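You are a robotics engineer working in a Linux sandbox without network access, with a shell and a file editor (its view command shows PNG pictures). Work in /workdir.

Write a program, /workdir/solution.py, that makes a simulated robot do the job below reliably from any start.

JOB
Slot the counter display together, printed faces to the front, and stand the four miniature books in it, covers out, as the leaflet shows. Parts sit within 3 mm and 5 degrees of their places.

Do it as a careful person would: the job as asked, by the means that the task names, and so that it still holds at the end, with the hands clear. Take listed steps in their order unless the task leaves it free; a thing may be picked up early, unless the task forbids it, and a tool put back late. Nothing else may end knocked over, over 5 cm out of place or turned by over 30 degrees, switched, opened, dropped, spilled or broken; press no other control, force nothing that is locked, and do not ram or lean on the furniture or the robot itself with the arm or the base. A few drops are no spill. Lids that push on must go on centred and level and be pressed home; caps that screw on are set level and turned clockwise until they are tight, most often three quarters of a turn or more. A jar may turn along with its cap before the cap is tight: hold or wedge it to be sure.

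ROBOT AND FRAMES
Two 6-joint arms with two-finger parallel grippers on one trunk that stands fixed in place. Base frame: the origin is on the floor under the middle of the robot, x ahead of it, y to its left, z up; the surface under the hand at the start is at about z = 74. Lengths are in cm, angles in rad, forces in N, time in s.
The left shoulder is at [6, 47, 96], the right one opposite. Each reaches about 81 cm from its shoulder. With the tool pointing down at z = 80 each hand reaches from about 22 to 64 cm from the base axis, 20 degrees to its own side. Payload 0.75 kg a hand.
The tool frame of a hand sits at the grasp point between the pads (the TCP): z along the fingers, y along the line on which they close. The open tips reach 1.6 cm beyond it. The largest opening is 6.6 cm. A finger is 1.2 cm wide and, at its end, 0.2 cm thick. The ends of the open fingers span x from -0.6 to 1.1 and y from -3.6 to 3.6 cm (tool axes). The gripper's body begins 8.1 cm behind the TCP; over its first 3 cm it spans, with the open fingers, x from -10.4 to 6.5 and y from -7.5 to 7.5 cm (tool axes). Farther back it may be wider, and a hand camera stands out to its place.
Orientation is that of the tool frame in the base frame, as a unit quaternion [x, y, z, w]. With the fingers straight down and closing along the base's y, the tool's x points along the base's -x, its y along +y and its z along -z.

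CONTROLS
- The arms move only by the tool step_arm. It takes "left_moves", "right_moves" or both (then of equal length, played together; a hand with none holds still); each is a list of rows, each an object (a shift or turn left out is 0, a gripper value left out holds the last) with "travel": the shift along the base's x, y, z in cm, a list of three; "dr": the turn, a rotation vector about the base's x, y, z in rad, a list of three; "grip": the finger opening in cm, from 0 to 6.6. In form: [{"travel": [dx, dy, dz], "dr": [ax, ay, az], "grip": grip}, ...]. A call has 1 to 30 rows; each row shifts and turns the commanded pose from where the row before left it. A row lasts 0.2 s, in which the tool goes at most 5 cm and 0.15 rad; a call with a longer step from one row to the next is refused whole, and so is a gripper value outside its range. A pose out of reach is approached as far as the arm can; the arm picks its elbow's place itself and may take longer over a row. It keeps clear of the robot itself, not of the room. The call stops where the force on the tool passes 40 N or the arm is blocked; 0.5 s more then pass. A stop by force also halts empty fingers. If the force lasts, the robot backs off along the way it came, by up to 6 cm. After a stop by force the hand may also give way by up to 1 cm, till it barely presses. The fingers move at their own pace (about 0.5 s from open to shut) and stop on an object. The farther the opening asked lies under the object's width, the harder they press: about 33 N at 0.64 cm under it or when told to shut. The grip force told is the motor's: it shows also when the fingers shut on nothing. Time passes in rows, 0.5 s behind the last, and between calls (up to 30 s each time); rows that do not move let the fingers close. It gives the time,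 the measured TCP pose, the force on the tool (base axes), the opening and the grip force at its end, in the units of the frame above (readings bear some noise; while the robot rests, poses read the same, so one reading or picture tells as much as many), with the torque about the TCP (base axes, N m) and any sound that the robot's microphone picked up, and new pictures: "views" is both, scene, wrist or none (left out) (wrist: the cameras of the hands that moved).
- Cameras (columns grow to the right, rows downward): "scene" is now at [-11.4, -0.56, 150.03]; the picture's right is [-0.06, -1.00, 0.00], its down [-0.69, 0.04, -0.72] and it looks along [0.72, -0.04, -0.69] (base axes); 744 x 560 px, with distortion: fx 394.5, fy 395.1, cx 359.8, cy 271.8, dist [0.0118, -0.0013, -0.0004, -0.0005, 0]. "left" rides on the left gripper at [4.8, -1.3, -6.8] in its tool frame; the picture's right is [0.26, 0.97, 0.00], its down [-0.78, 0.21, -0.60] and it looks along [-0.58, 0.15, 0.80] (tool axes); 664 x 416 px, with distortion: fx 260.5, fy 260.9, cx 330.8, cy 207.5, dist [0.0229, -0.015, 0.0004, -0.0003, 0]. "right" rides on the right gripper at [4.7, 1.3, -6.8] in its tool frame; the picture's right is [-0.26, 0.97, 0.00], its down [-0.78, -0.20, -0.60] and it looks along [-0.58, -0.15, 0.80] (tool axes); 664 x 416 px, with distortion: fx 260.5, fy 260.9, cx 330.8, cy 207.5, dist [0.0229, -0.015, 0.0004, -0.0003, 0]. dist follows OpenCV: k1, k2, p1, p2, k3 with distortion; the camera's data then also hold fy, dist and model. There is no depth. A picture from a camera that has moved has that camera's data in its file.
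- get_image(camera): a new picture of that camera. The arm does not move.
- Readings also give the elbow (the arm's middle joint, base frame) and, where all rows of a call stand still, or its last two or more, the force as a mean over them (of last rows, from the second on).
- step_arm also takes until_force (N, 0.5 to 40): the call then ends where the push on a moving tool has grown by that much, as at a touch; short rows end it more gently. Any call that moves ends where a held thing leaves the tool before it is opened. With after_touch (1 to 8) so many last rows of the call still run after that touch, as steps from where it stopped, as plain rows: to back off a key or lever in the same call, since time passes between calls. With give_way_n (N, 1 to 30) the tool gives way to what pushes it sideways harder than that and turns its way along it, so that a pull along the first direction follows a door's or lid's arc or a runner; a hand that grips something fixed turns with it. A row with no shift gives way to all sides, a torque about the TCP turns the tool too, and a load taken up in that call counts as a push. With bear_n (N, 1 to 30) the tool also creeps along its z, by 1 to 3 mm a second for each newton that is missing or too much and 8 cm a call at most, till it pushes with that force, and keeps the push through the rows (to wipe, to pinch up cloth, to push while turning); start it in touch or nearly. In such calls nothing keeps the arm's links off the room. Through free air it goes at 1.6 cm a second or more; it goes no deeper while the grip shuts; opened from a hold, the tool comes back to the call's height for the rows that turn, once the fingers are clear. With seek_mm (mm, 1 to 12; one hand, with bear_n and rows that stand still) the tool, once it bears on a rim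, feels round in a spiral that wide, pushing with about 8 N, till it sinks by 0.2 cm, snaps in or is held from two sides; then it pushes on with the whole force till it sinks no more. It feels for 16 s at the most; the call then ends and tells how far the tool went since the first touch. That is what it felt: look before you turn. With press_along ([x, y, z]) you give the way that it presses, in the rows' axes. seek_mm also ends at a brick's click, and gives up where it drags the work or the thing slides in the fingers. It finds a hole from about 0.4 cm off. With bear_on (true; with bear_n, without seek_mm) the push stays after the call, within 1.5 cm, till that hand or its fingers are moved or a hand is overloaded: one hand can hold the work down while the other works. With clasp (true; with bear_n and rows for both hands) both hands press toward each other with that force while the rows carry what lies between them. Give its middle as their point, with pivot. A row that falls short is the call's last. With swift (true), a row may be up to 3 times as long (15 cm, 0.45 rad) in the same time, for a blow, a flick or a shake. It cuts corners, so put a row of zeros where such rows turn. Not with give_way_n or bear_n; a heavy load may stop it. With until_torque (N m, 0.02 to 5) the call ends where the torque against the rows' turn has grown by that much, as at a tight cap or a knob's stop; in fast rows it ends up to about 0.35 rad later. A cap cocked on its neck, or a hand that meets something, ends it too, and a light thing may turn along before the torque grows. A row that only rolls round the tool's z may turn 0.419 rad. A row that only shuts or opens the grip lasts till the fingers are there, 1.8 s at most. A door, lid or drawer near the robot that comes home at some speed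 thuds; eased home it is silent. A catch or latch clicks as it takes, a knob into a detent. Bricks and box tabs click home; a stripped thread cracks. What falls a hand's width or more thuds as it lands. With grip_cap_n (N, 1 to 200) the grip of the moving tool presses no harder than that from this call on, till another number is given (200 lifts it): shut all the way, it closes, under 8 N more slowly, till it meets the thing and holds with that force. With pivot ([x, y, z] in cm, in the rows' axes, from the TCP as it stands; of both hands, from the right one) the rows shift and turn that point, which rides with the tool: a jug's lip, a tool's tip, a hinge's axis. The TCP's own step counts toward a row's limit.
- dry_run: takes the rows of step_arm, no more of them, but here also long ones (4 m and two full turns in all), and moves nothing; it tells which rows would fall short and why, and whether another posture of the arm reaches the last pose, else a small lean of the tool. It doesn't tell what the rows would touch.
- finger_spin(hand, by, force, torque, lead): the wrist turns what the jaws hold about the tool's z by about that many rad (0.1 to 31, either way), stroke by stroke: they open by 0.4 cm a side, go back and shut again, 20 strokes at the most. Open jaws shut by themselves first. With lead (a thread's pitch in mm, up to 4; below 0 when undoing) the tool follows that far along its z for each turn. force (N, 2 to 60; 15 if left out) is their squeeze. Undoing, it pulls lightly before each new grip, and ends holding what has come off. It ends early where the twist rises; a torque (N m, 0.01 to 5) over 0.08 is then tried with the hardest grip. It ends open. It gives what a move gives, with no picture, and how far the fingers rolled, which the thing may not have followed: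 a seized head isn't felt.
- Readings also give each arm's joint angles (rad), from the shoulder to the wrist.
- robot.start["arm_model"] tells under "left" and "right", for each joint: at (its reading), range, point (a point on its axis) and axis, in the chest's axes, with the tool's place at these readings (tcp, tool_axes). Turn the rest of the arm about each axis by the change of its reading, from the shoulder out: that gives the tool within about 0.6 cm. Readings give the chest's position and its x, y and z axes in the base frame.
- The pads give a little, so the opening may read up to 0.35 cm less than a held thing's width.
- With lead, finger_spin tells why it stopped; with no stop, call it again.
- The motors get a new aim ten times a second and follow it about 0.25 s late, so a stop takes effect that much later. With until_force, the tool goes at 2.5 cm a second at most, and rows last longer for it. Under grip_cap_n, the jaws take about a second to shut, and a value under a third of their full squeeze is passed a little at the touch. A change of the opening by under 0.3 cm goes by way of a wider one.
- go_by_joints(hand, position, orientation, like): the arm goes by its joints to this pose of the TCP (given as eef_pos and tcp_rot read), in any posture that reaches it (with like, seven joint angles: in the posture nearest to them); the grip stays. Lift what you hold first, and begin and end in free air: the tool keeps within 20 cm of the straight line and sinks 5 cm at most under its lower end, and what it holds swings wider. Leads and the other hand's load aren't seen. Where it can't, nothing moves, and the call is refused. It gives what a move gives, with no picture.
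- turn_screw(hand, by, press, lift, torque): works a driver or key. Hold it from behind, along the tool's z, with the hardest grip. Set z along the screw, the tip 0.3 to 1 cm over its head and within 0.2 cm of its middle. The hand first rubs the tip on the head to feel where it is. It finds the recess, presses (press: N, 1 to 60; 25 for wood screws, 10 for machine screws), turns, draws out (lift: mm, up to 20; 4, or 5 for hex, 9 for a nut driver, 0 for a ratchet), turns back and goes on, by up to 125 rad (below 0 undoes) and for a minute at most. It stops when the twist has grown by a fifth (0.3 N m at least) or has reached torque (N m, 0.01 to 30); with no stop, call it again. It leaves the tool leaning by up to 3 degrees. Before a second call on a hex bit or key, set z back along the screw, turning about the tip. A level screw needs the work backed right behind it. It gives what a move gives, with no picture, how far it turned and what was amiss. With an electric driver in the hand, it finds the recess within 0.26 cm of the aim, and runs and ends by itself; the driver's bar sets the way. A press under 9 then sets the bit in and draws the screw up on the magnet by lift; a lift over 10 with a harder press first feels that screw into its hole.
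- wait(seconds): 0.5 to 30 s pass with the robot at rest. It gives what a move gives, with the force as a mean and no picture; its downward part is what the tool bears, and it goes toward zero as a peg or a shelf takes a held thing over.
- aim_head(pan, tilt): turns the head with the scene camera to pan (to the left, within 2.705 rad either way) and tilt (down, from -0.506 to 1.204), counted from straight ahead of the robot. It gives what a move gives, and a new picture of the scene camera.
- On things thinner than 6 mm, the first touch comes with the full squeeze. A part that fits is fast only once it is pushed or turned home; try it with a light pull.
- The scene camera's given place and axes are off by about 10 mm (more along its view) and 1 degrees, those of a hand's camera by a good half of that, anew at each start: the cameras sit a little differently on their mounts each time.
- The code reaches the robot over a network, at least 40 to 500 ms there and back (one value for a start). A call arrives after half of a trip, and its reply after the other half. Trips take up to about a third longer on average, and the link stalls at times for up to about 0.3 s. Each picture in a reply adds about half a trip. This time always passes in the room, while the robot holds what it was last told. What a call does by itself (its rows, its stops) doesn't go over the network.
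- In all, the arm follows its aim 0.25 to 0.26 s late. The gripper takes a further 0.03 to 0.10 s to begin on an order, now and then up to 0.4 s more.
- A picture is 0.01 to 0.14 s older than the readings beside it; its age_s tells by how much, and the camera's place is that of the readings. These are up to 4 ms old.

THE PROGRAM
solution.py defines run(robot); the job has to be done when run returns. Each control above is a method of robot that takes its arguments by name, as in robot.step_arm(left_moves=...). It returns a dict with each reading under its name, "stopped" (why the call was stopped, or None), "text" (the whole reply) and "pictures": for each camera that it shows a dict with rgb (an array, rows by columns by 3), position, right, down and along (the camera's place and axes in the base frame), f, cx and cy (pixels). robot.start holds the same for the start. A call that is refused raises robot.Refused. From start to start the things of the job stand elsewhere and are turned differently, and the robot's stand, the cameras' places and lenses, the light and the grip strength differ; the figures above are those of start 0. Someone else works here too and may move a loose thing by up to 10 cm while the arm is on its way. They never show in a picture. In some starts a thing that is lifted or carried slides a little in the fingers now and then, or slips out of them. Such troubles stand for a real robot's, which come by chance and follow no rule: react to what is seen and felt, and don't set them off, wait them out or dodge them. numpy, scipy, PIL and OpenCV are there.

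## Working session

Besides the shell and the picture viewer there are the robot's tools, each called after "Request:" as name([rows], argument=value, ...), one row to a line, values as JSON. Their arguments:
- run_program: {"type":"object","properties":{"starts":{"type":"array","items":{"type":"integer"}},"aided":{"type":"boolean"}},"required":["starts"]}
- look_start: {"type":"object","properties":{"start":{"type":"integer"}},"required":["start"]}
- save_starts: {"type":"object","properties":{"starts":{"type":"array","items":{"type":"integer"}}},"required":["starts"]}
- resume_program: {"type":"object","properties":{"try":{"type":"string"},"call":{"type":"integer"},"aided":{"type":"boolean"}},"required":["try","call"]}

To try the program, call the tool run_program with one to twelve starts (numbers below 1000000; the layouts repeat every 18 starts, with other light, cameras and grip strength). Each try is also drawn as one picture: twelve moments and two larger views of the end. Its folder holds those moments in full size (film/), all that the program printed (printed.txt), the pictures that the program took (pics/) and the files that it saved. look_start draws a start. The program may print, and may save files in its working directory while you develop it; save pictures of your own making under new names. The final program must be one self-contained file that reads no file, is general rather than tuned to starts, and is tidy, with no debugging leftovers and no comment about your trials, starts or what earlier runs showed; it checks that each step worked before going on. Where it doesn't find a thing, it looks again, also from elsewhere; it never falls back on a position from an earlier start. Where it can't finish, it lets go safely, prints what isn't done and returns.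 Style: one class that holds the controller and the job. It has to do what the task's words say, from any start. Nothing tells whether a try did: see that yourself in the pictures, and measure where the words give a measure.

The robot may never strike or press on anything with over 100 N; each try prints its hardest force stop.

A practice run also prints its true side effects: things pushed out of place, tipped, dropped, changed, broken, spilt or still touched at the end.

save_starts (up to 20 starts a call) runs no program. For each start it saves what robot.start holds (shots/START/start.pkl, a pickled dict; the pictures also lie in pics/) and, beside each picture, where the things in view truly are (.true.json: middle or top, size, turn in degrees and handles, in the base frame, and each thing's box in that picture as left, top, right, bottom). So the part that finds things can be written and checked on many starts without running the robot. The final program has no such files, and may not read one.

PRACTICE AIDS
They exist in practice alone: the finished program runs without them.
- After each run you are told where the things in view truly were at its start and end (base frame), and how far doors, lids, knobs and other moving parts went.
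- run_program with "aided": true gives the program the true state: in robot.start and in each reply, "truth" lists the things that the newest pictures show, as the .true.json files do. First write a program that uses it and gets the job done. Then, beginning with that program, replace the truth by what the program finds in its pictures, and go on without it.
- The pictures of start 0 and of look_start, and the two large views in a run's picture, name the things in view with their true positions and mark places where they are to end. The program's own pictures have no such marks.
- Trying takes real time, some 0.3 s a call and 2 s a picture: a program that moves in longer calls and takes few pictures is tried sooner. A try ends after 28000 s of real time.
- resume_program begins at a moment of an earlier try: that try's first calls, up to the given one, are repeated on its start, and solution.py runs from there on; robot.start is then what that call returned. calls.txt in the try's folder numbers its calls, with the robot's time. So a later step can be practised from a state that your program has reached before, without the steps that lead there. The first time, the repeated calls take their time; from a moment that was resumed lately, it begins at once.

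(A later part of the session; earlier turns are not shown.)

```bash
cd /workdir && ls && wc -l src/* && cp -r src tmp/src_v9 && ls runs | tail -8
```

```text
an1.py
an2.py
an3.py
build.py
d1.py
d2.py
d3.py
d4.py
d5.py
d6.py
dev.py
e1.py
e2.py
e3.py
e4.py
e5.py
ed.py
explib.py
fingcal.py
fn.sh
geo.py
harness.py
kin.py
lg
lg2
m1.py
m2.py
m3.py
mk.sh
mock.py
p1.py
p2.py
p3.py
p4.py
p5.py
pics
rf.py
rf2.py
rp.py
runs
sheet.py
shots
slips.py
sm
solution.py
src
start0
t1.py
t10.py
t11.py
t12.py
t13.py
t14.py
t15.py
t16.py
t17.py
t18.py
t19.py
t2.py
t20.py
t21.py
t22.py
t23.py
t24.py
t25.py
t26.py
t27.py
t28.py
t29.py
t3.py
t30.py
t31.py
t32.py
t33.py
t34.py
t35.py
t36.py
t37.py
t38.py
t39.py
t4.py
t40.py
t41.py
t42.py
t43.py
t44.py
t45.py
t46.py
t47.py
t48.py
t49.py
t5.py
t50.py
t51.py
t52.py
t53.py
t54.py
t55.py
t56.py
t57.py
t58.py
t59.py
t6.py
t7.py
t8.py
t9.py
tmp
   258 src/a_geom.py
   216 src/b_vision.py
   152 src/c_fit.py
   129 src/d_arm.py
   142 src/e_search.py
   152 src/f_plan.py
   457 src/g_core.py
   109 src/h_stock.py
   232 src/i_take.py
   211 src/j_fit.py
    79 src/k_books.py
    64 src/l_job.py
     4 src/z_run.py
  2205 total
029_start120
029_start121
029_start122
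029_start123
030_start0
030_start1
030_start2
030_start6
```

```bash
cd /workdir && cat src/a_geom.py src/d_arm.py src/f_plan.py
```

```text
"""Slots the counter display together and stands the four books in it.

Lengths are in cm.  A pose is a 4 x 4 matrix.  A part's own axes have x to the
right, y to the back and z up, with the origin under the middle of its foot.
"""
from collections import Counter
from contextlib import suppress
from itertools import product
from types import SimpleNamespace as Record

import cv2
import numpy as np
from scipy.sparse.csgraph import dijkstra
from scipy.spatial.transform import Rotation

TABLE_Z = 74.0
BOARD = 0.8
SPACING = 0.15
DEG = np.pi / 180
HANDS = ("left", "right")
BOOKS = ("red", "green", "yellow", "blue")


# ---------------------------------------------------------------- poses

def shift(x=0.0, y=0.0, z=0.0):
    return twist([x, y, z, 0, 0, 0])


def turn(x=0.0, y=0.0, z=0.0):
    """The pose of a rotation vector that is given in degrees."""
    return twist([0, 0, 0, x * DEG, y * DEG, z * DEG])


def twist(six):
    pose = np.eye(4)
    pose[:3, :3] = cv2.Rodrigues(np.array(six[3:], float))[0]
    pose[:3, 3] = six[:3]
    return pose


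def rotvec(matrix):
    return Rotation.from_matrix(matrix[:3, :3]).as_rotvec()


def untwist(pose):
    return np.concatenate([pose[:3, 3], rotvec(pose)])


def inverse(pose):
    back = np.eye(4)
    back[:3, :3] = pose[:3, :3].T
    back[:3, 3] = -pose[:3, 3] @ pose[:3, :3]
    return back


def carry(pose, points):
    return np.asarray(points, float) @ pose[:3, :3].T + pose[:3, 3]


def yaw_of(pose):
    return np.arctan2(pose[1, 0], pose[0, 0]) / DEG


def wrap(degrees):
    return (degrees + 180) % 360 - 180


def spread(x, y, z, about_x, about_y, about_z):
    """Standard deviations of a pose, given in cm and degrees."""
    return np.array([x, y, z, about_x * DEG, about_y * DEG, about_z * DEG])


# ---------------------------------------------------------------- shapes

# Log brightness (facing up), redness and blueness, relative to the table.
PAINTS = {
    "table": (0.0, 0.0, 0.0), "room": (-0.6, 0.0, 0.0),
    "plinth": (-0.57, 0.16, 0.31), "bevel": (-0.75, 0.16, 0.31), "slot": (-1.3, 0.15, 0.3),
    "violet": (-0.2, 0.25, 0.25), "pink": (0.05, 0.37, 0.17), "teal": (-0.33, -0.54, 0.28),
    "gold": (-0.17, 0.22, -0.95), "wood": (-0.78, 0.25, -0.35), "rim": (0.05, 0.12, 0.08),
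    "step": (0.2, 0.04, 0.1), "clip": (0.05, 0.03, -0.02), "pages": (0.13, 0.07, -0.16),
    "plain": (0.25, 0.04, -0.03), "dot": (0.1, 0.05, -0.05), "spot": (-0.25, 0.15, 0.3),
    "red": (-0.82, 0.92, -0.65), "green": (-0.5, -0.38, -0.15),
    "yellow": (-0.25, 0.18, -1.1), "blue": (-0.55, -0.29, 0.55),
}
SHADE = 0.55
LIGHT = 0.35


def tone(paint, up):
    """The colour to expect of a face whose normal has this upward part."""
    return np.array(PAINTS[paint]) - [SHADE * (1 - max(up, -0.3)), 0, 0]


def prism(outline, front, back, paints):
    """An anticlockwise outline in x and z, drawn out from y = front to back.

    paints are those of the front and of the back, and a function that gives
    the paint of the wall between two points of the outline."""
    outline = [tuple(point) for point in outline]
    sides = list(zip(outline, outline[1:] + outline[:1]))
    faces, edges = [], []
    cuts = sorted({x for x, _ in outline})
    for a, b in zip(cuts, cuts[1:]):
        spans = [np.interp([a, b], *zip(*sorted(side))) for side in sides
                 if min(side)[0] <= a and max(side)[0] >= b]
        low, high = sorted(spans, key=sum)
        strip = [(a, low[0]), (b, low[1]), (b, high[1]), (a, high[0])]
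        faces.append(([(x, front, z) for x, z in strip], paints[0]))
        faces.append(([(x, back, z) for x, z in strip[::-1]], paints[1]))
    for p, q in sides:
        wall = [(p[0], front, p[1]), (p[0], back, p[1]), (q[0], back, q[1]), (q[0], front, q[1])]
        faces.append((wall, paints[2](p, q)))
        edges += [(wall[0], wall[3]), (wall[1], wall[2]), (wall[0], wall[1])]
    return faces, edges


def block(xs, ys, zs, paint, front=None, left=None):
    outline = [(xs[0], zs[0]), (xs[1], zs[0]), (xs[1], zs[1]), (xs[0], zs[1])]
    walls = lambda p, q: left if left and p[0] == q[0] == xs[0] else paint
    return prism(outline, *ys, (front or paint, front or paint, walls))


def card(outline, paint, back=None):
    return prism(outline, -0.15, 0.15, (paint, back or paint, lambda p, q: "rim"))


def solid(pieces, boxes=None, dots=(), dot_paints=None, marks=None, title=None):
    """Faces for casting rays, points along the edges for fitting, boxes to keep clear of.

    marks are spots, their normal and two paints: they show the first paint,
    and the spots that lie opposite show the second.  title are lettered spots on the same face."""
    quads = np.array([quad for faces, _ in pieces for quad, _ in faces], float)
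    normals = np.cross(quads[:, 2] - quads[:, 0], quads[:, 3] - quads[:, 1])
    areas = np.linalg.norm(normals, axis=1) / 2
    points, ways, order, line = [], [], [], []
    for number, (a, b) in enumerate(np.array([e for _, edges in pieces for e in edges], float)):
        length = np.linalg.norm(b - a)
        count = int(max(1, length // SPACING))
        points.append(a + np.outer((np.arange(count) + 0.5) / count, b - a))
        ways.append(np.tile((b - a) / length, (count, 1)))
        order.append(np.arange(count) - count // 2)
        line.append(np.full(count, number))
    printed = sum(map(len, points))
    angles = np.arange(16) * np.pi / 8
    for x, z in dots:
        points.append(np.c_[x + 0.55 * np.cos(angles), np.full(16, -0.151), z + 0.55 * np.sin(angles)])
        ways.append(np.c_[-np.sin(angles), np.zeros(16), np.cos(angles)])
        order.append(np.arange(16))
        line.append(np.full(16, len(line)))
    points, order = np.vstack(points), np.concatenate(order)
    printed = np.arange(len(points)) >= printed
    low, high = quads.min((0, 1)), quads.max((0, 1))
    return Record(
        quads=quads, normals=normals / (2 * areas[:, None]), areas=areas,
        paints=np.array([PAINTS[paint] for faces, _ in pieces for _, paint in faces]),
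        points=points, ways=np.vstack(ways), order=order, line=np.concatenate(line),
        printed=printed, dot_paints=dot_paints, marks=marks, title=title, low=low, high=high,
        boxes=np.array(boxes or [(low, high)], float), rim=points[(order % 8 == 0) & ~printed])


def cross_panel(height, slot, paint, rows, dot):
    outline = [(-9, 0)]
    for x in (-7.5, 7.5):
        outline += [(x - 0.33, 0), (x - 0.18, 0.15), (x - 0.18, slot),
                    (x + 0.18, slot), (x + 0.18, 0.15), (x + 0.33, 0)]
    outline += [(9, 0), (9, height - 0.4), (8.6, height), (-8.6, height), (-9, height - 0.4)]
    dots = [(x, height - 1.6 - 3 * row) for x in np.linspace(-6.5, 6.5, 7) for row in range(rows)]
    return solid([card(outline, paint, "plain")], dots=dots, dot_paints=(dot, paint))


def make_shapes():
    groove = [(-10, 0), (10, 0), (10, 2)]
    for x in (7.5, -7.5):
        groove += [(x + 0.33, 2), (x + 0.18, 1.85), (x + 0.18, 0.6),
                   (x - 0.18, 0.6), (x - 0.18, 1.85), (x - 0.33, 2)]
    groove.append((-10, 2))
    walls = lambda p, q: ("plinth" if {p[1], q[1]} <= {0, 2} else "bevel" if 2 in (p[1], q[1]) else "slot")
    side = [(-5.8, 0), (5.8, 0), (6, 0.2), (6, 15.2), (5.8, 15.4), (4.15, 15.4), (3.98, 15.23),
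            (3.98, 9.9), (3.62, 9.9), (3.62, 15.23), (3.45, 15.4), (-0.45, 9.35), (-0.62, 9.18),
            (-0.62, 5.95), (-0.98, 5.95), (-0.98, 9.18), (-1.15, 9.35), (-4.2, 5.0), (-4.37, 4.83),
            (-4.37, 3.2), (-4.73, 3.2), (-4.73, 4.83), (-4.9, 5.0), (-6, 5.0), (-6, 0.2)]
    sign = [(-7.5, 2), (7.5, 2), (7.5, 6.8), (7.15, 7.65), (6.3, 8), (-6.3, 8), (-7.15, 7.65), (-7.5, 6.8)]

    def rails(x, y, long, gap, top, across=True):
        spans = [(-gap / 2 - 0.4, -gap / 2), (gap / 2, gap / 2 + 0.4)]
        if across:
            return [block((x - long, x + long), (y + a, y + b), (BOARD, top), "wood") for a, b in spans]
        return [block((x + a, x + b), (y - long, y + long), (BOARD, top), "wood") for a, b in spans]

    shapes = {
        "plinth": solid([prism(groove, -6.06, 6.06, ("plinth", "plinth", walls)),
                         block((-10, 10), (-7.3, -6.06), (0, 2), "plinth"),
                         block((-10, 10), (6.06, 7.3), (0, 2), "plinth"),
                         block((-6, 6), (-7.32, -7.3), (0.45, 1.55), "gold")],
                        marks=(corners(np.linspace(-5, 5, 11), [-7.33], [0.85, 1.15]), (0, -1, 0), "gold", "plinth")),
        "step": solid([block((-7.2, 7.2), (-2, 2), (0, 6), "step")]),
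        "back": cross_panel(17, 8.5, "pink", 5, "spot"),
        "middle": cross_panel(8.8, 4.55, "teal", 3, "dot"),
        "lip": cross_panel(3.6, 1.8, "pink", 1, "dot"),
        "header": solid([card(sign, "gold", "plain"),
                         block((-3.5, 3.5), (-0.45, -0.18), (0, 2.8), "clip"),
                         (block((-3.5, 3.5), (0.18, 0.45), (0, 2.8), "clip")[0], [])]),
        "side holder": solid([block((-10, 10), (-13.5, 13.5), (0, BOARD), "wood")]
                             + rails(-3.5, 6, 5, 0.38, 2.2, False) + rails(3.5, 6, 5, 0.38, 2.2, False),
                             [((-10, -13.5, 0), (10, 13.5, BOARD)), ((-4.2, 1, 0), (4.2, 11, 2.2))]),
        "cross holder": solid([block((-10, 10), (-15, 15), (0, BOARD), "wood")]
                              + rails(0, -13, 6, 0.38, 2) + rails(0, 0.5, 2.5, 1.0, 2)
                              + rails(0, 6.8, 6, 0.38, 2) + rails(0, 12.2, 6, 0.38, 2),
                              [((-10, -15, 0), (10, 15, BOARD)), ((-6, -13.7, 0), (6, -12.3, 2)), ((-6, -0.5, 0), (6, 13, 2))]),
    }
    stairs = [((x, -0.15, 0), (6, 0.15, z)) for x, z in
              ((-6, 5), (-4.2, 6.4), (-3.2, 7.9), (-2.2, 9.4), (-0.45, 10.9), (0.5, 12.4), (1.5, 13.9), (2.5, 15.4))]
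    shapes["left side"] = shapes["right side"] = solid([card(side, "violet")], stairs)
    for book in BOOKS:
        spine = corners([-2.81], [-0.5, 0, 0.5], np.linspace(1, 7.2, 8))
        shapes[book] = solid([block((-2.8, 2.8), (-1.1, 1.1), (0, 8.2), "pages", book, book)],
                             marks=(spine, (-1, 0, 0), book, "pages"),
                             title=corners([-2.81], np.linspace(-0.5, 0.5, 5), np.linspace(4.6, 7.4, 15)))
    return shapes


def finger_points(gap, sign):
    """The corners of a finger's blade and of its root, in the tool's axes."""
    blade = [(0.78, 0, 1.73), (-0.2, 0, 1.73), (0.78, 0.22, 1.73), (-0.2, 0.22, 1.73),
             (1.64, 0.43, -2.5), (1.64, 2.03, -2.5), (-1.73, 0.43, -2.5), (-1.73, 2.03, -2.5)]
    root = [(x, y, z) for x, z in ((1.7, -2.5), (2.75, -3.5), (2.95, -4.6), (2.7, -6.2), (2.0, -8.1),
                                   (-1.73, -2.5), (-2.64, -5), (-2.64, -8.1))
            for y in (0.43 - 0.1 * (z + 2.5), 2.2 - 0.25 * max(z + 2.5, -3))]
    return [(np.array(part) + [0, gap / 2, 0]) * [1, sign, 1] for part in (blade, root)]


def finger_shape(gap):
    """The three edges of each finger that its own camera sees in outline."""
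    lines = [((0.78, 0, 1.735), (-0.197, 0, 1.735), 0.25, 0.75, 5),
             ((-0.197, 0, 1.735), (-2.638, 0.68, -5), 0.06, 0.8, 20),
             ((0.781, 0.216, 1.735), (1.642, 2.035, -2.5), 0.06, 0.8, 20)]
    points, ways, inner = [], [], []
    for sign in (1, -1):
        for a, b, first, last, count in lines:
            along = np.linspace(first, last, count)[:, None]
            spots = (np.add(a, along * np.subtract(b, a)) + [0, gap / 2, 0]) * [1, sign, 1]
            points.append(spots)
            ways.append(np.tile(np.subtract(b, a) * [1, sign, 1], (count, 1)))
            inner.append(np.c_[np.full(count, 0.2), np.full(count, sign * (gap / 2 + 0.4)), spots[:, 2] - 0.6])
    line = np.concatenate([np.full(len(spots), number) for number, spots in enumerate(points)])
    return np.vstack(points), np.vstack(ways), np.vstack(inner), line


def corners(xs, ys, zs):
    return np.array([(x, y, z) for x in xs for y in ys for z in zs], float)


HAND_BOXES = np.array([[(-2.4, -7.5, -11.2), (2.4, 7.5, -8.1)],
                       [(-3, -3.5, -22), (3, 3.5, -11)],
                       [(-10.6, -2.3, -15.5), (-3, 2.3, -9.8)],
                       [(2.4, -2.5, -9.0), (6.5, 2.5, -6.5)]])


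# ---------------------------------------------------------------- arms

MOTORS = [0, 1, 3, 4, 5, 6]


def forward(arm, angles):
    """The tool's poses, and the poses of the six links, for rows of joint angles."""
    angles = np.atleast_2d(angles)
    pose, links = np.eye(4), []
    for axis, point, angle in zip(arm.axes, arm.points, angles.T):
        step = np.tile(np.eye(4), (len(angle), 1, 1))
        step[:, :3, :3] = Rotation.from_rotvec(np.outer(angle, axis)).as_matrix()
        step[:, :3, 3] = point - step[:, :3, :3] @ point
        pose = pose @ step
        links.append(pose)
    return pose @ arm.tool, links


def make_arm(model, chest):
    """The arm's geometry with all joints at zero."""
    axes = np.array(model["axis"], float)[MOTORS]
    tool = shift(*np.add(model["tcp"], chest))
    tool[:3, :3] = Rotation.from_matrix(np.transpose(model["tool_axes"])).as_matrix()
    arm = Record(axes=axes / np.linalg.norm(axes, axis=1, keepdims=True), tool=tool,
                 points=np.array(model["point"], float)[MOTORS] + chest)
    tools, links = forward(arm, -np.array(model["at"])[MOTORS])
    return Record(tool=tools[0], limits=np.array(model["range"])[MOTORS],
                  axes=np.array([link[0, :3, :3] @ axis for link, axis in zip(links, arm.axes)]),
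                  points=np.array([carry(link[0], point) for link, point in zip(links, arm.points)]))


def backward(arm, poses):
    """Joint angles for poses of the tool, and how far (cm) they are from any limit."""
    poses = np.reshape(poses, (-1, 4, 4))
    shoulder, elbow, wrist = arm.points[[1, 2, 4]]
    ahead = np.append((wrist - shoulder)[:2], 0) / np.hypot(*(wrist - shoulder)[:2])
    left = np.cross([0, 0, 1], ahead)
    upper, fore = (complex(part @ ahead, part[2]) for part in (elbow - shoulder, wrist - elbow))
    to = poses[:, :3] @ np.append(carry(inverse(arm.tool), wrist), 1) - shoulder
    far = np.linalg.norm(to, axis=1)
    bend = -np.arccos(np.clip((far ** 2 - abs(upper) ** 2 - abs(fore) ** 2) / (2 * abs(upper * fore)), -1, 1))
    rise = np.arcsin(to[:, 2] / far) - np.angle(abs(upper) + abs(fore) * np.exp(1j * bend))
    angles = np.zeros((len(poses), 6))
    angles[:, 0] = np.arctan2(to @ left, to @ ahead) * np.sign(arm.axes[0, 2])
    angles[:, 1] = (np.angle(upper) - rise) * np.sign(arm.axes[1] @ left)
    angles[:, 2] = (np.angle(fore / upper) - bend) * np.sign(arm.axes[2] @ left)
    basis = np.c_[np.cross(arm.axes[4], arm.axes[3]), arm.axes[4], arm.axes[3]]
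    rest = basis.T @ forward(arm, angles)[1][2][:, :3, :3].transpose(0, 2, 1) @ poses[:, :3, :3] @ arm.tool[:3, :3].T @ basis
    angles[:, 3] = np.arctan2(rest[:, 1, 2], rest[:, 0, 2])
    angles[:, 4] = np.arccos(np.clip(rest[:, 2, 2], -1, 1))
    angles[:, 5] = np.arctan2(rest[:, 2, 1], -rest[:, 2, 0]) * np.sign(arm.axes[5] @ arm.axes[3])
    low = np.maximum(arm.limits[:, 0], [-9, -9, -9, -1.9, 0.2, -9])
    high = np.minimum(arm.limits[:, 1], [9, 9, 9, 1.9, 9, 9])
    room = 25 * np.minimum(angles - low, high - angles).min(1)
    return angles, np.minimum(room, abs(upper) + abs(fore) - far)


def jacobian(arm, angles):
    """How the tool shifts and turns, in the base's axes, with each joint."""
    tools, links = forward(arm, angles)
    axes = np.array([link[0, :3, :3] @ axis for link, axis in zip(links, arm.axes)])
    points = np.array([carry(link[0], point) for link, point in zip(links, arm.points)])
    return np.vstack([np.cross(axes, tools[0, :3, 3] - points).T, axes.T])


def friction(arm, angles):
    """For rows of angles, what each joint's aim needs against sag, and half the span in which friction holds it."""
    wrist = forward(arm, angles)[1][2][:, :2] @ np.append(arm.points[4], 1)
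    lever = np.outer(np.linalg.norm(wrist - arm.points[1, :2], axis=1), [0, 1, 0, 0, 0, 0])
    return (([0, 0, -9, 0, 2, 0] - 0.41 * lever) / 1000,
            np.maximum([2.5, -2.5, 7, 3, 4, 2.5] + 0.36 * lever, 2.5) / 1000)


def difference(pose, other):
    """The shift and turn, in the base's axes, that take the other pose to this one."""
    return np.concatenate([pose[:3, 3] - other[:3, 3], rotvec(pose[:3, :3] @ other[:3, :3].T)])


def displaced(poses, six):
    """Poses shifted, and turned about their own origins, in the base's axes."""
    poses = np.array(poses)
    poses[..., :3, :3] = twist(six)[:3, :3] @ poses[..., :3, :3]
    poses[..., :3, 3] += six[:3]
    return poses


def line(start, end, pace):
    """Poses along a straight line, its start left out, at most pace (cm) apart."""
    six = difference(end, start)
    count = int(max(np.linalg.norm(six[:3]), 25 * np.linalg.norm(six[3:])) / pace) + 1
    return np.array([displaced(start, six * (step + 1) / count) for step in range(count)])


def limb_boxes(arm, angles):
    """Boxes, as pose and two corners, around the upper arm and the forearm."""
    links = forward(arm, angles)[1]
    boxes = []
    for link, start, end, thick in ((1, 1, 2, 5.0), (2, 2, 4, 3.5)):
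        along = arm.points[end] - arm.points[start]
        length = np.linalg.norm(along)
        pose = shift(*arm.points[start])
        pose[:3, :3] = np.c_[along / length, arm.axes[1], np.cross(along / length, arm.axes[1])]
        boxes.append((links[link][0] @ pose, np.array([-3, -4, -thick]), np.array([length + 2, 4, thick])))
    return boxes


def box_corners(box):
    pose, low, high = box
    return carry(pose, corners(*zip(low, high)))


def box_distance(poses, points, box):
    """For each pose, how far points that ride on it stay outside a box; below zero inside."""
    pose, low, high = box
    local = (inverse(pose)[:3] @ poses).astype(np.float32)
    local[..., 3] -= (low + high) / 2
    spots = local.transpose(1, 0, 2).reshape(-1, 4) @ np.c_[points, np.ones(len(points))].T.astype(np.float32)
    beyond = np.abs(spots.reshape(3, len(poses), -1)) - ((high - low) / 2).astype(np.float32)[:, None, None]
    deepest = beyond.max(0).min(1)
    beyond = np.maximum(beyond, 0, out=beyond)
    return np.sqrt(np.einsum("ipn,ipn->pn", beyond, beyond).min(1)) + np.minimum(deepest, 0)


def box_skin(low, high, pitch):
    """Points all over the faces of a box."""
    points = corners(*(np.linspace(a, b, int((b - a) / pitch) + 2) for a, b in zip(low, high)))
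    return points[np.any(np.isclose(points, low) | np.isclose(points, high), axis=1)]


# ---------------------------------------------------------------- the display

DOWN = turn(y=180)
TIP = 1.73
SIDES = ("left side", "right side")
CROSSES = ("back", "middle", "lip")
CARDS = SIDES + CROSSES + ("header",)
HOLDERS = ("cross holder", "side holder")
STANDS = HOLDERS + ("plinth",)
RANGES = {"cross holder": (-60, 0), "side holder": (-5, 52), "plinth": (-40, 40)}
ORDER = SIDES + ("step",) + CROSSES + ("header",) + BOOKS

# Where the cards wait, in their holder's axes.
RACKS = {
    "left side": ("side holder", shift(3.5, 6, BOARD) @ turn(z=90)),
    "right side": ("side holder", shift(-3.5, 6, BOARD) @ turn(z=90)),
    "lip": ("cross holder", shift(0, -13, BOARD)),
    "header": ("cross holder", shift(0, 0.5, BOARD)),
    "middle": ("cross holder", shift(0, 6.8, BOARD)),
    "back": ("cross holder", shift(0, 12.2, BOARD)),
}
SHELF = shift(0, -6.5, BOARD)

# Where the leaflet puts each part, in the plinth's axes.
SEATS = {
    "left side": shift(-7.5, 0, 0.6) @ turn(z=90), "right side": shift(7.5, 0, 0.6) @ turn(z=90),
    "step": shift(0, 1.5, 2), "back": shift(0, 3.8, 2), "middle": shift(0, -0.8, 2), "lip": shift(0, -4.58, 2),
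    "header": shift(0, 3.8, 17),
    "red": shift(-3.6, 1.5, 8), "green": shift(3.6, 1.5, 8),
    "yellow": shift(-3.6, -2.67, 2), "blue": shift(3.6, -2.67, 2),
}

# The heights over its seat at which each part comes to a narrow place.
GATES = {"left side": (1.4,), "right side": (1.4,), "step": (14.0,),
         "back": (14.0, 8.5, 5.45), "middle": (7.95, 6.0, 4.55, 3.4), "lip": (3.6, 1.8),
         "header": (2.0,), "red": (2.8,), "green": (2.8,), "yellow": (3.6,), "blue": (3.6,)}

# How closely each part is lined up before it goes in, along and across.
SLACKS = {**dict.fromkeys(SIDES, (0.13, 0.08)), "step": (0.1, 0.12), **dict.fromkeys(CROSSES, (0.11, 0.09)),
          "header": (0.15, 0.07), **dict.fromkeys(BOOKS, (0.15, 0.2))}

# How high over its seat a part may be let go, where the hand has no room lower down.
DROPS = {"middle": 1.5}

# The fingers' opening for taking each part, and for letting it go.
OPENINGS = {**dict.fromkeys(CARDS, (2.2, 1.2)), **dict.fromkeys(SIDES, (2.2, 2.2)),
            **dict.fromkeys(BOOKS, (6.6, 6.35)), "step": (6.2, 5.0)}
APPROACH = 5.0
LIFT = shift(z=2.8)
WORK_YAW = -148
SUPPORT = 6.5

# The tilts about x and y in which a fallen book is searched for, and those in which one can be laid down.
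TUMBLES = [tilts for tilts in product(range(0, 180, 30), range(-90, 91, 30)) if any(tilts)]
RESTS = ((0, 0), (90, 0), (-90, 0), (0, 90), (0, -90))

# How far poses may be off before a picture is looked at.
HAND_DOUBT = spread(0.25, 0.25, 0.25, 0.6, 0.6, 0.6)
STAND_DOUBT = spread(0.35, 0.35, 0.01, 0.03, 0.03, 1.3)
SMALL_DOUBT = spread(0.4, 0.4, 0.02, 0.1, 0.1, 4)
FALLEN_DOUBT = spread(0.4, 0.4, 0.4, 4, 4, 4)
RACK_DOUBT = spread(0.3, 0.06, 0.02, 2.5, 0.1, 0.5)
SEAT_DOUBT = spread(0.01, 0.01, 0.01, 0.3, 0.05, 0.05)
NUDGE_DOUBT = spread(0.05, 0.05, 0.01, 0.05, 0.05, 0.7)
LEANING_DOUBT = spread(0.03, 0.02, 0.02, 1.5, 0.1, 0.1)
LANDING_DOUBT = spread(0.12, 0.05, 0.7, 1.5, 1.0, 0.3)
HOLD_DOUBT = spread(0.25, 0.05, 0.25, 1.5, 2.5, 1.5)
CLAMP_DOUBT = spread(0.25, 0.02, 0.25, 0.5, 2.5, 0.5)


def pinch(tip, tilt, flip, lean=0.0, across=0.0):
    """The tool's pose on a part, with the fingertips at tip.

    The fingers close along the part's y, turned by across about z.  tilt takes
    the hand to the side in the fingers' plane, and lean takes it out of that plane."""
    return shift(*tip) @ turn(z=across) @ turn(x=lean) @ turn(y=tilt) @ DOWN @ turn(z=180 * flip) @ shift(z=-TIP)


def grasps(name, shape):
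    """The ways to hold a part, each with its cost, the tool's pose for taking it and that for carrying it.

    A card that is taken with a lean straightens up between the fingers.  The
    header is best held with the camera on its printed side."""
    top = shape.high[2]
    if name in SIDES:
        ways = [(abs(tilt) / 25, (3.2 - tilt / 80, 0, 11.2), tilt, 0, 0) for tilt in range(-50, 11, 10)]
    elif name in BOOKS:
        ways = [(abs(tilt - 35) / 20 + 6 * (1.7 - depth), (0, 0, top - depth), tilt, 0, -90)
                for tilt in (25, 30, 35, 45, 55) for depth in (1.7, 1.25)]
    elif name == "step":
        ways = [(tilt / 25 + abs(x) / 3 + 2.3 - depth, (x, 0, top - depth), tilt, 0, 0)
                for tilt in (0, 10, 20, 30) for x in (2, 0, -2, -4) for depth in (2.3, 1.6)]
    else:
        ways = [(tilt / 30 + abs(x) / 3 + lean / 3, (x, 0, top - (2.2 if top > 10 and lean < 6 else 1.4)), tilt, lean, 0)
                for tilt in (0, 10, 20, 30, 45, 60) for x in (0, -3, 3, 6) for lean in ((0, 5, 10, 15) if top > 8 else (0,))]
    flips = (0.7, 0.0) if name == "header" else (0.0, 0.33)
    return sorted([(cost + flips[flip], pinch(tip, tilt, flip, lean, across), pinch(tip, tilt, flip, 0, across))
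                   for cost, tip, tilt, lean, across in ways for flip in (0, 1)], key=lambda way: way[0])


def all_round(shape):
    """The tool's poses for holding a book from any side, across its width or its thickness."""
    return [pinch((0, 0, shape.high[2] / 2 + 2.2 * np.cos(tilt * DEG)), tilt, flip, 0, across) @ shift(z=0.4)
            for tilt, flip, across in product(range(-180, 180, 15), (0, 1), (-90, 0))]


def finger_skin(gap):
    """Points along the fingers' edges, in the tool's axes."""
    points = []
    for sign in (1, -1):
        blade, root = finger_points(gap, sign)
        share = np.linspace(0, 1, 7)[:, None, None]
        points += [(blade[:4] * (1 - share) + blade[[4, 6, 5, 7]] * share).reshape(-1, 3), root]
    return np.vstack(points)


HAND_SKIN = np.vstack([box_skin(low, high, 2.2) for low, high in HAND_BOXES])


def clearance(poses, points, boxes, floor=TABLE_Z, most=4.0):
    """For each pose, how near points that ride on it come to the boxes or the floor."""
    poses = np.reshape(poses, (-1, 4, 4))
    middle = (points.min(0) + points.max(0)) / 2
    radius = np.linalg.norm(points - middle, axis=1).max()
    least = np.minimum((poses[:, 2, :3] @ points.T).min(1) + poses[:, 2, 3] - floor, most)
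    if not boxes:
        return least
    places, lows, highs = map(np.array, zip(*boxes))
    local = (poses[:, :3] @ np.append(middle, 1) - places[:, None, :3, 3]) @ places[:, :3, :3]
    bounds = np.linalg.norm(local - np.clip(local, lows[:, None], highs[:, None]), axis=2) - radius
    for number in np.argsort(bounds.min(1)):
        near = bounds[number] < least
        if near.any():
            least[near] = np.minimum(least[near], box_distance(poses[near], points, boxes[number]))
    return least


def forearm_room(arm, angles, boxes):
    """For rows of angles, how near the forearm comes to the boxes."""
    return clearance(forward(arm, angles)[1][2], np.linspace(arm.points[2], arm.points[4], 8), boxes, most=7.5) - 3.5


def joint_line(arm, start, end, pace):
    """Joint angles along a straight line in joint space, eased at both ends, its start left out."""
    poses = forward(arm, np.linspace(start, end, 7))[0]
    steps = np.abs([difference(b, a) for a, b in zip(poses, poses[1:])])
    length = 6 * max(np.linalg.norm(steps[:, :3], axis=1).max(), 28 * np.linalg.norm(steps[:, 3:], axis=1).max())
    count = int(max(length, 20 * np.abs(end - start).max()) / pace) + 3
    speeds = np.minimum(np.minimum(np.arange(count), np.arange(count)[::-1]) * 0.4 + 0.3, 1)
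    return start + np.outer(np.cumsum(speeds) / speeds.sum(), end - start)
```

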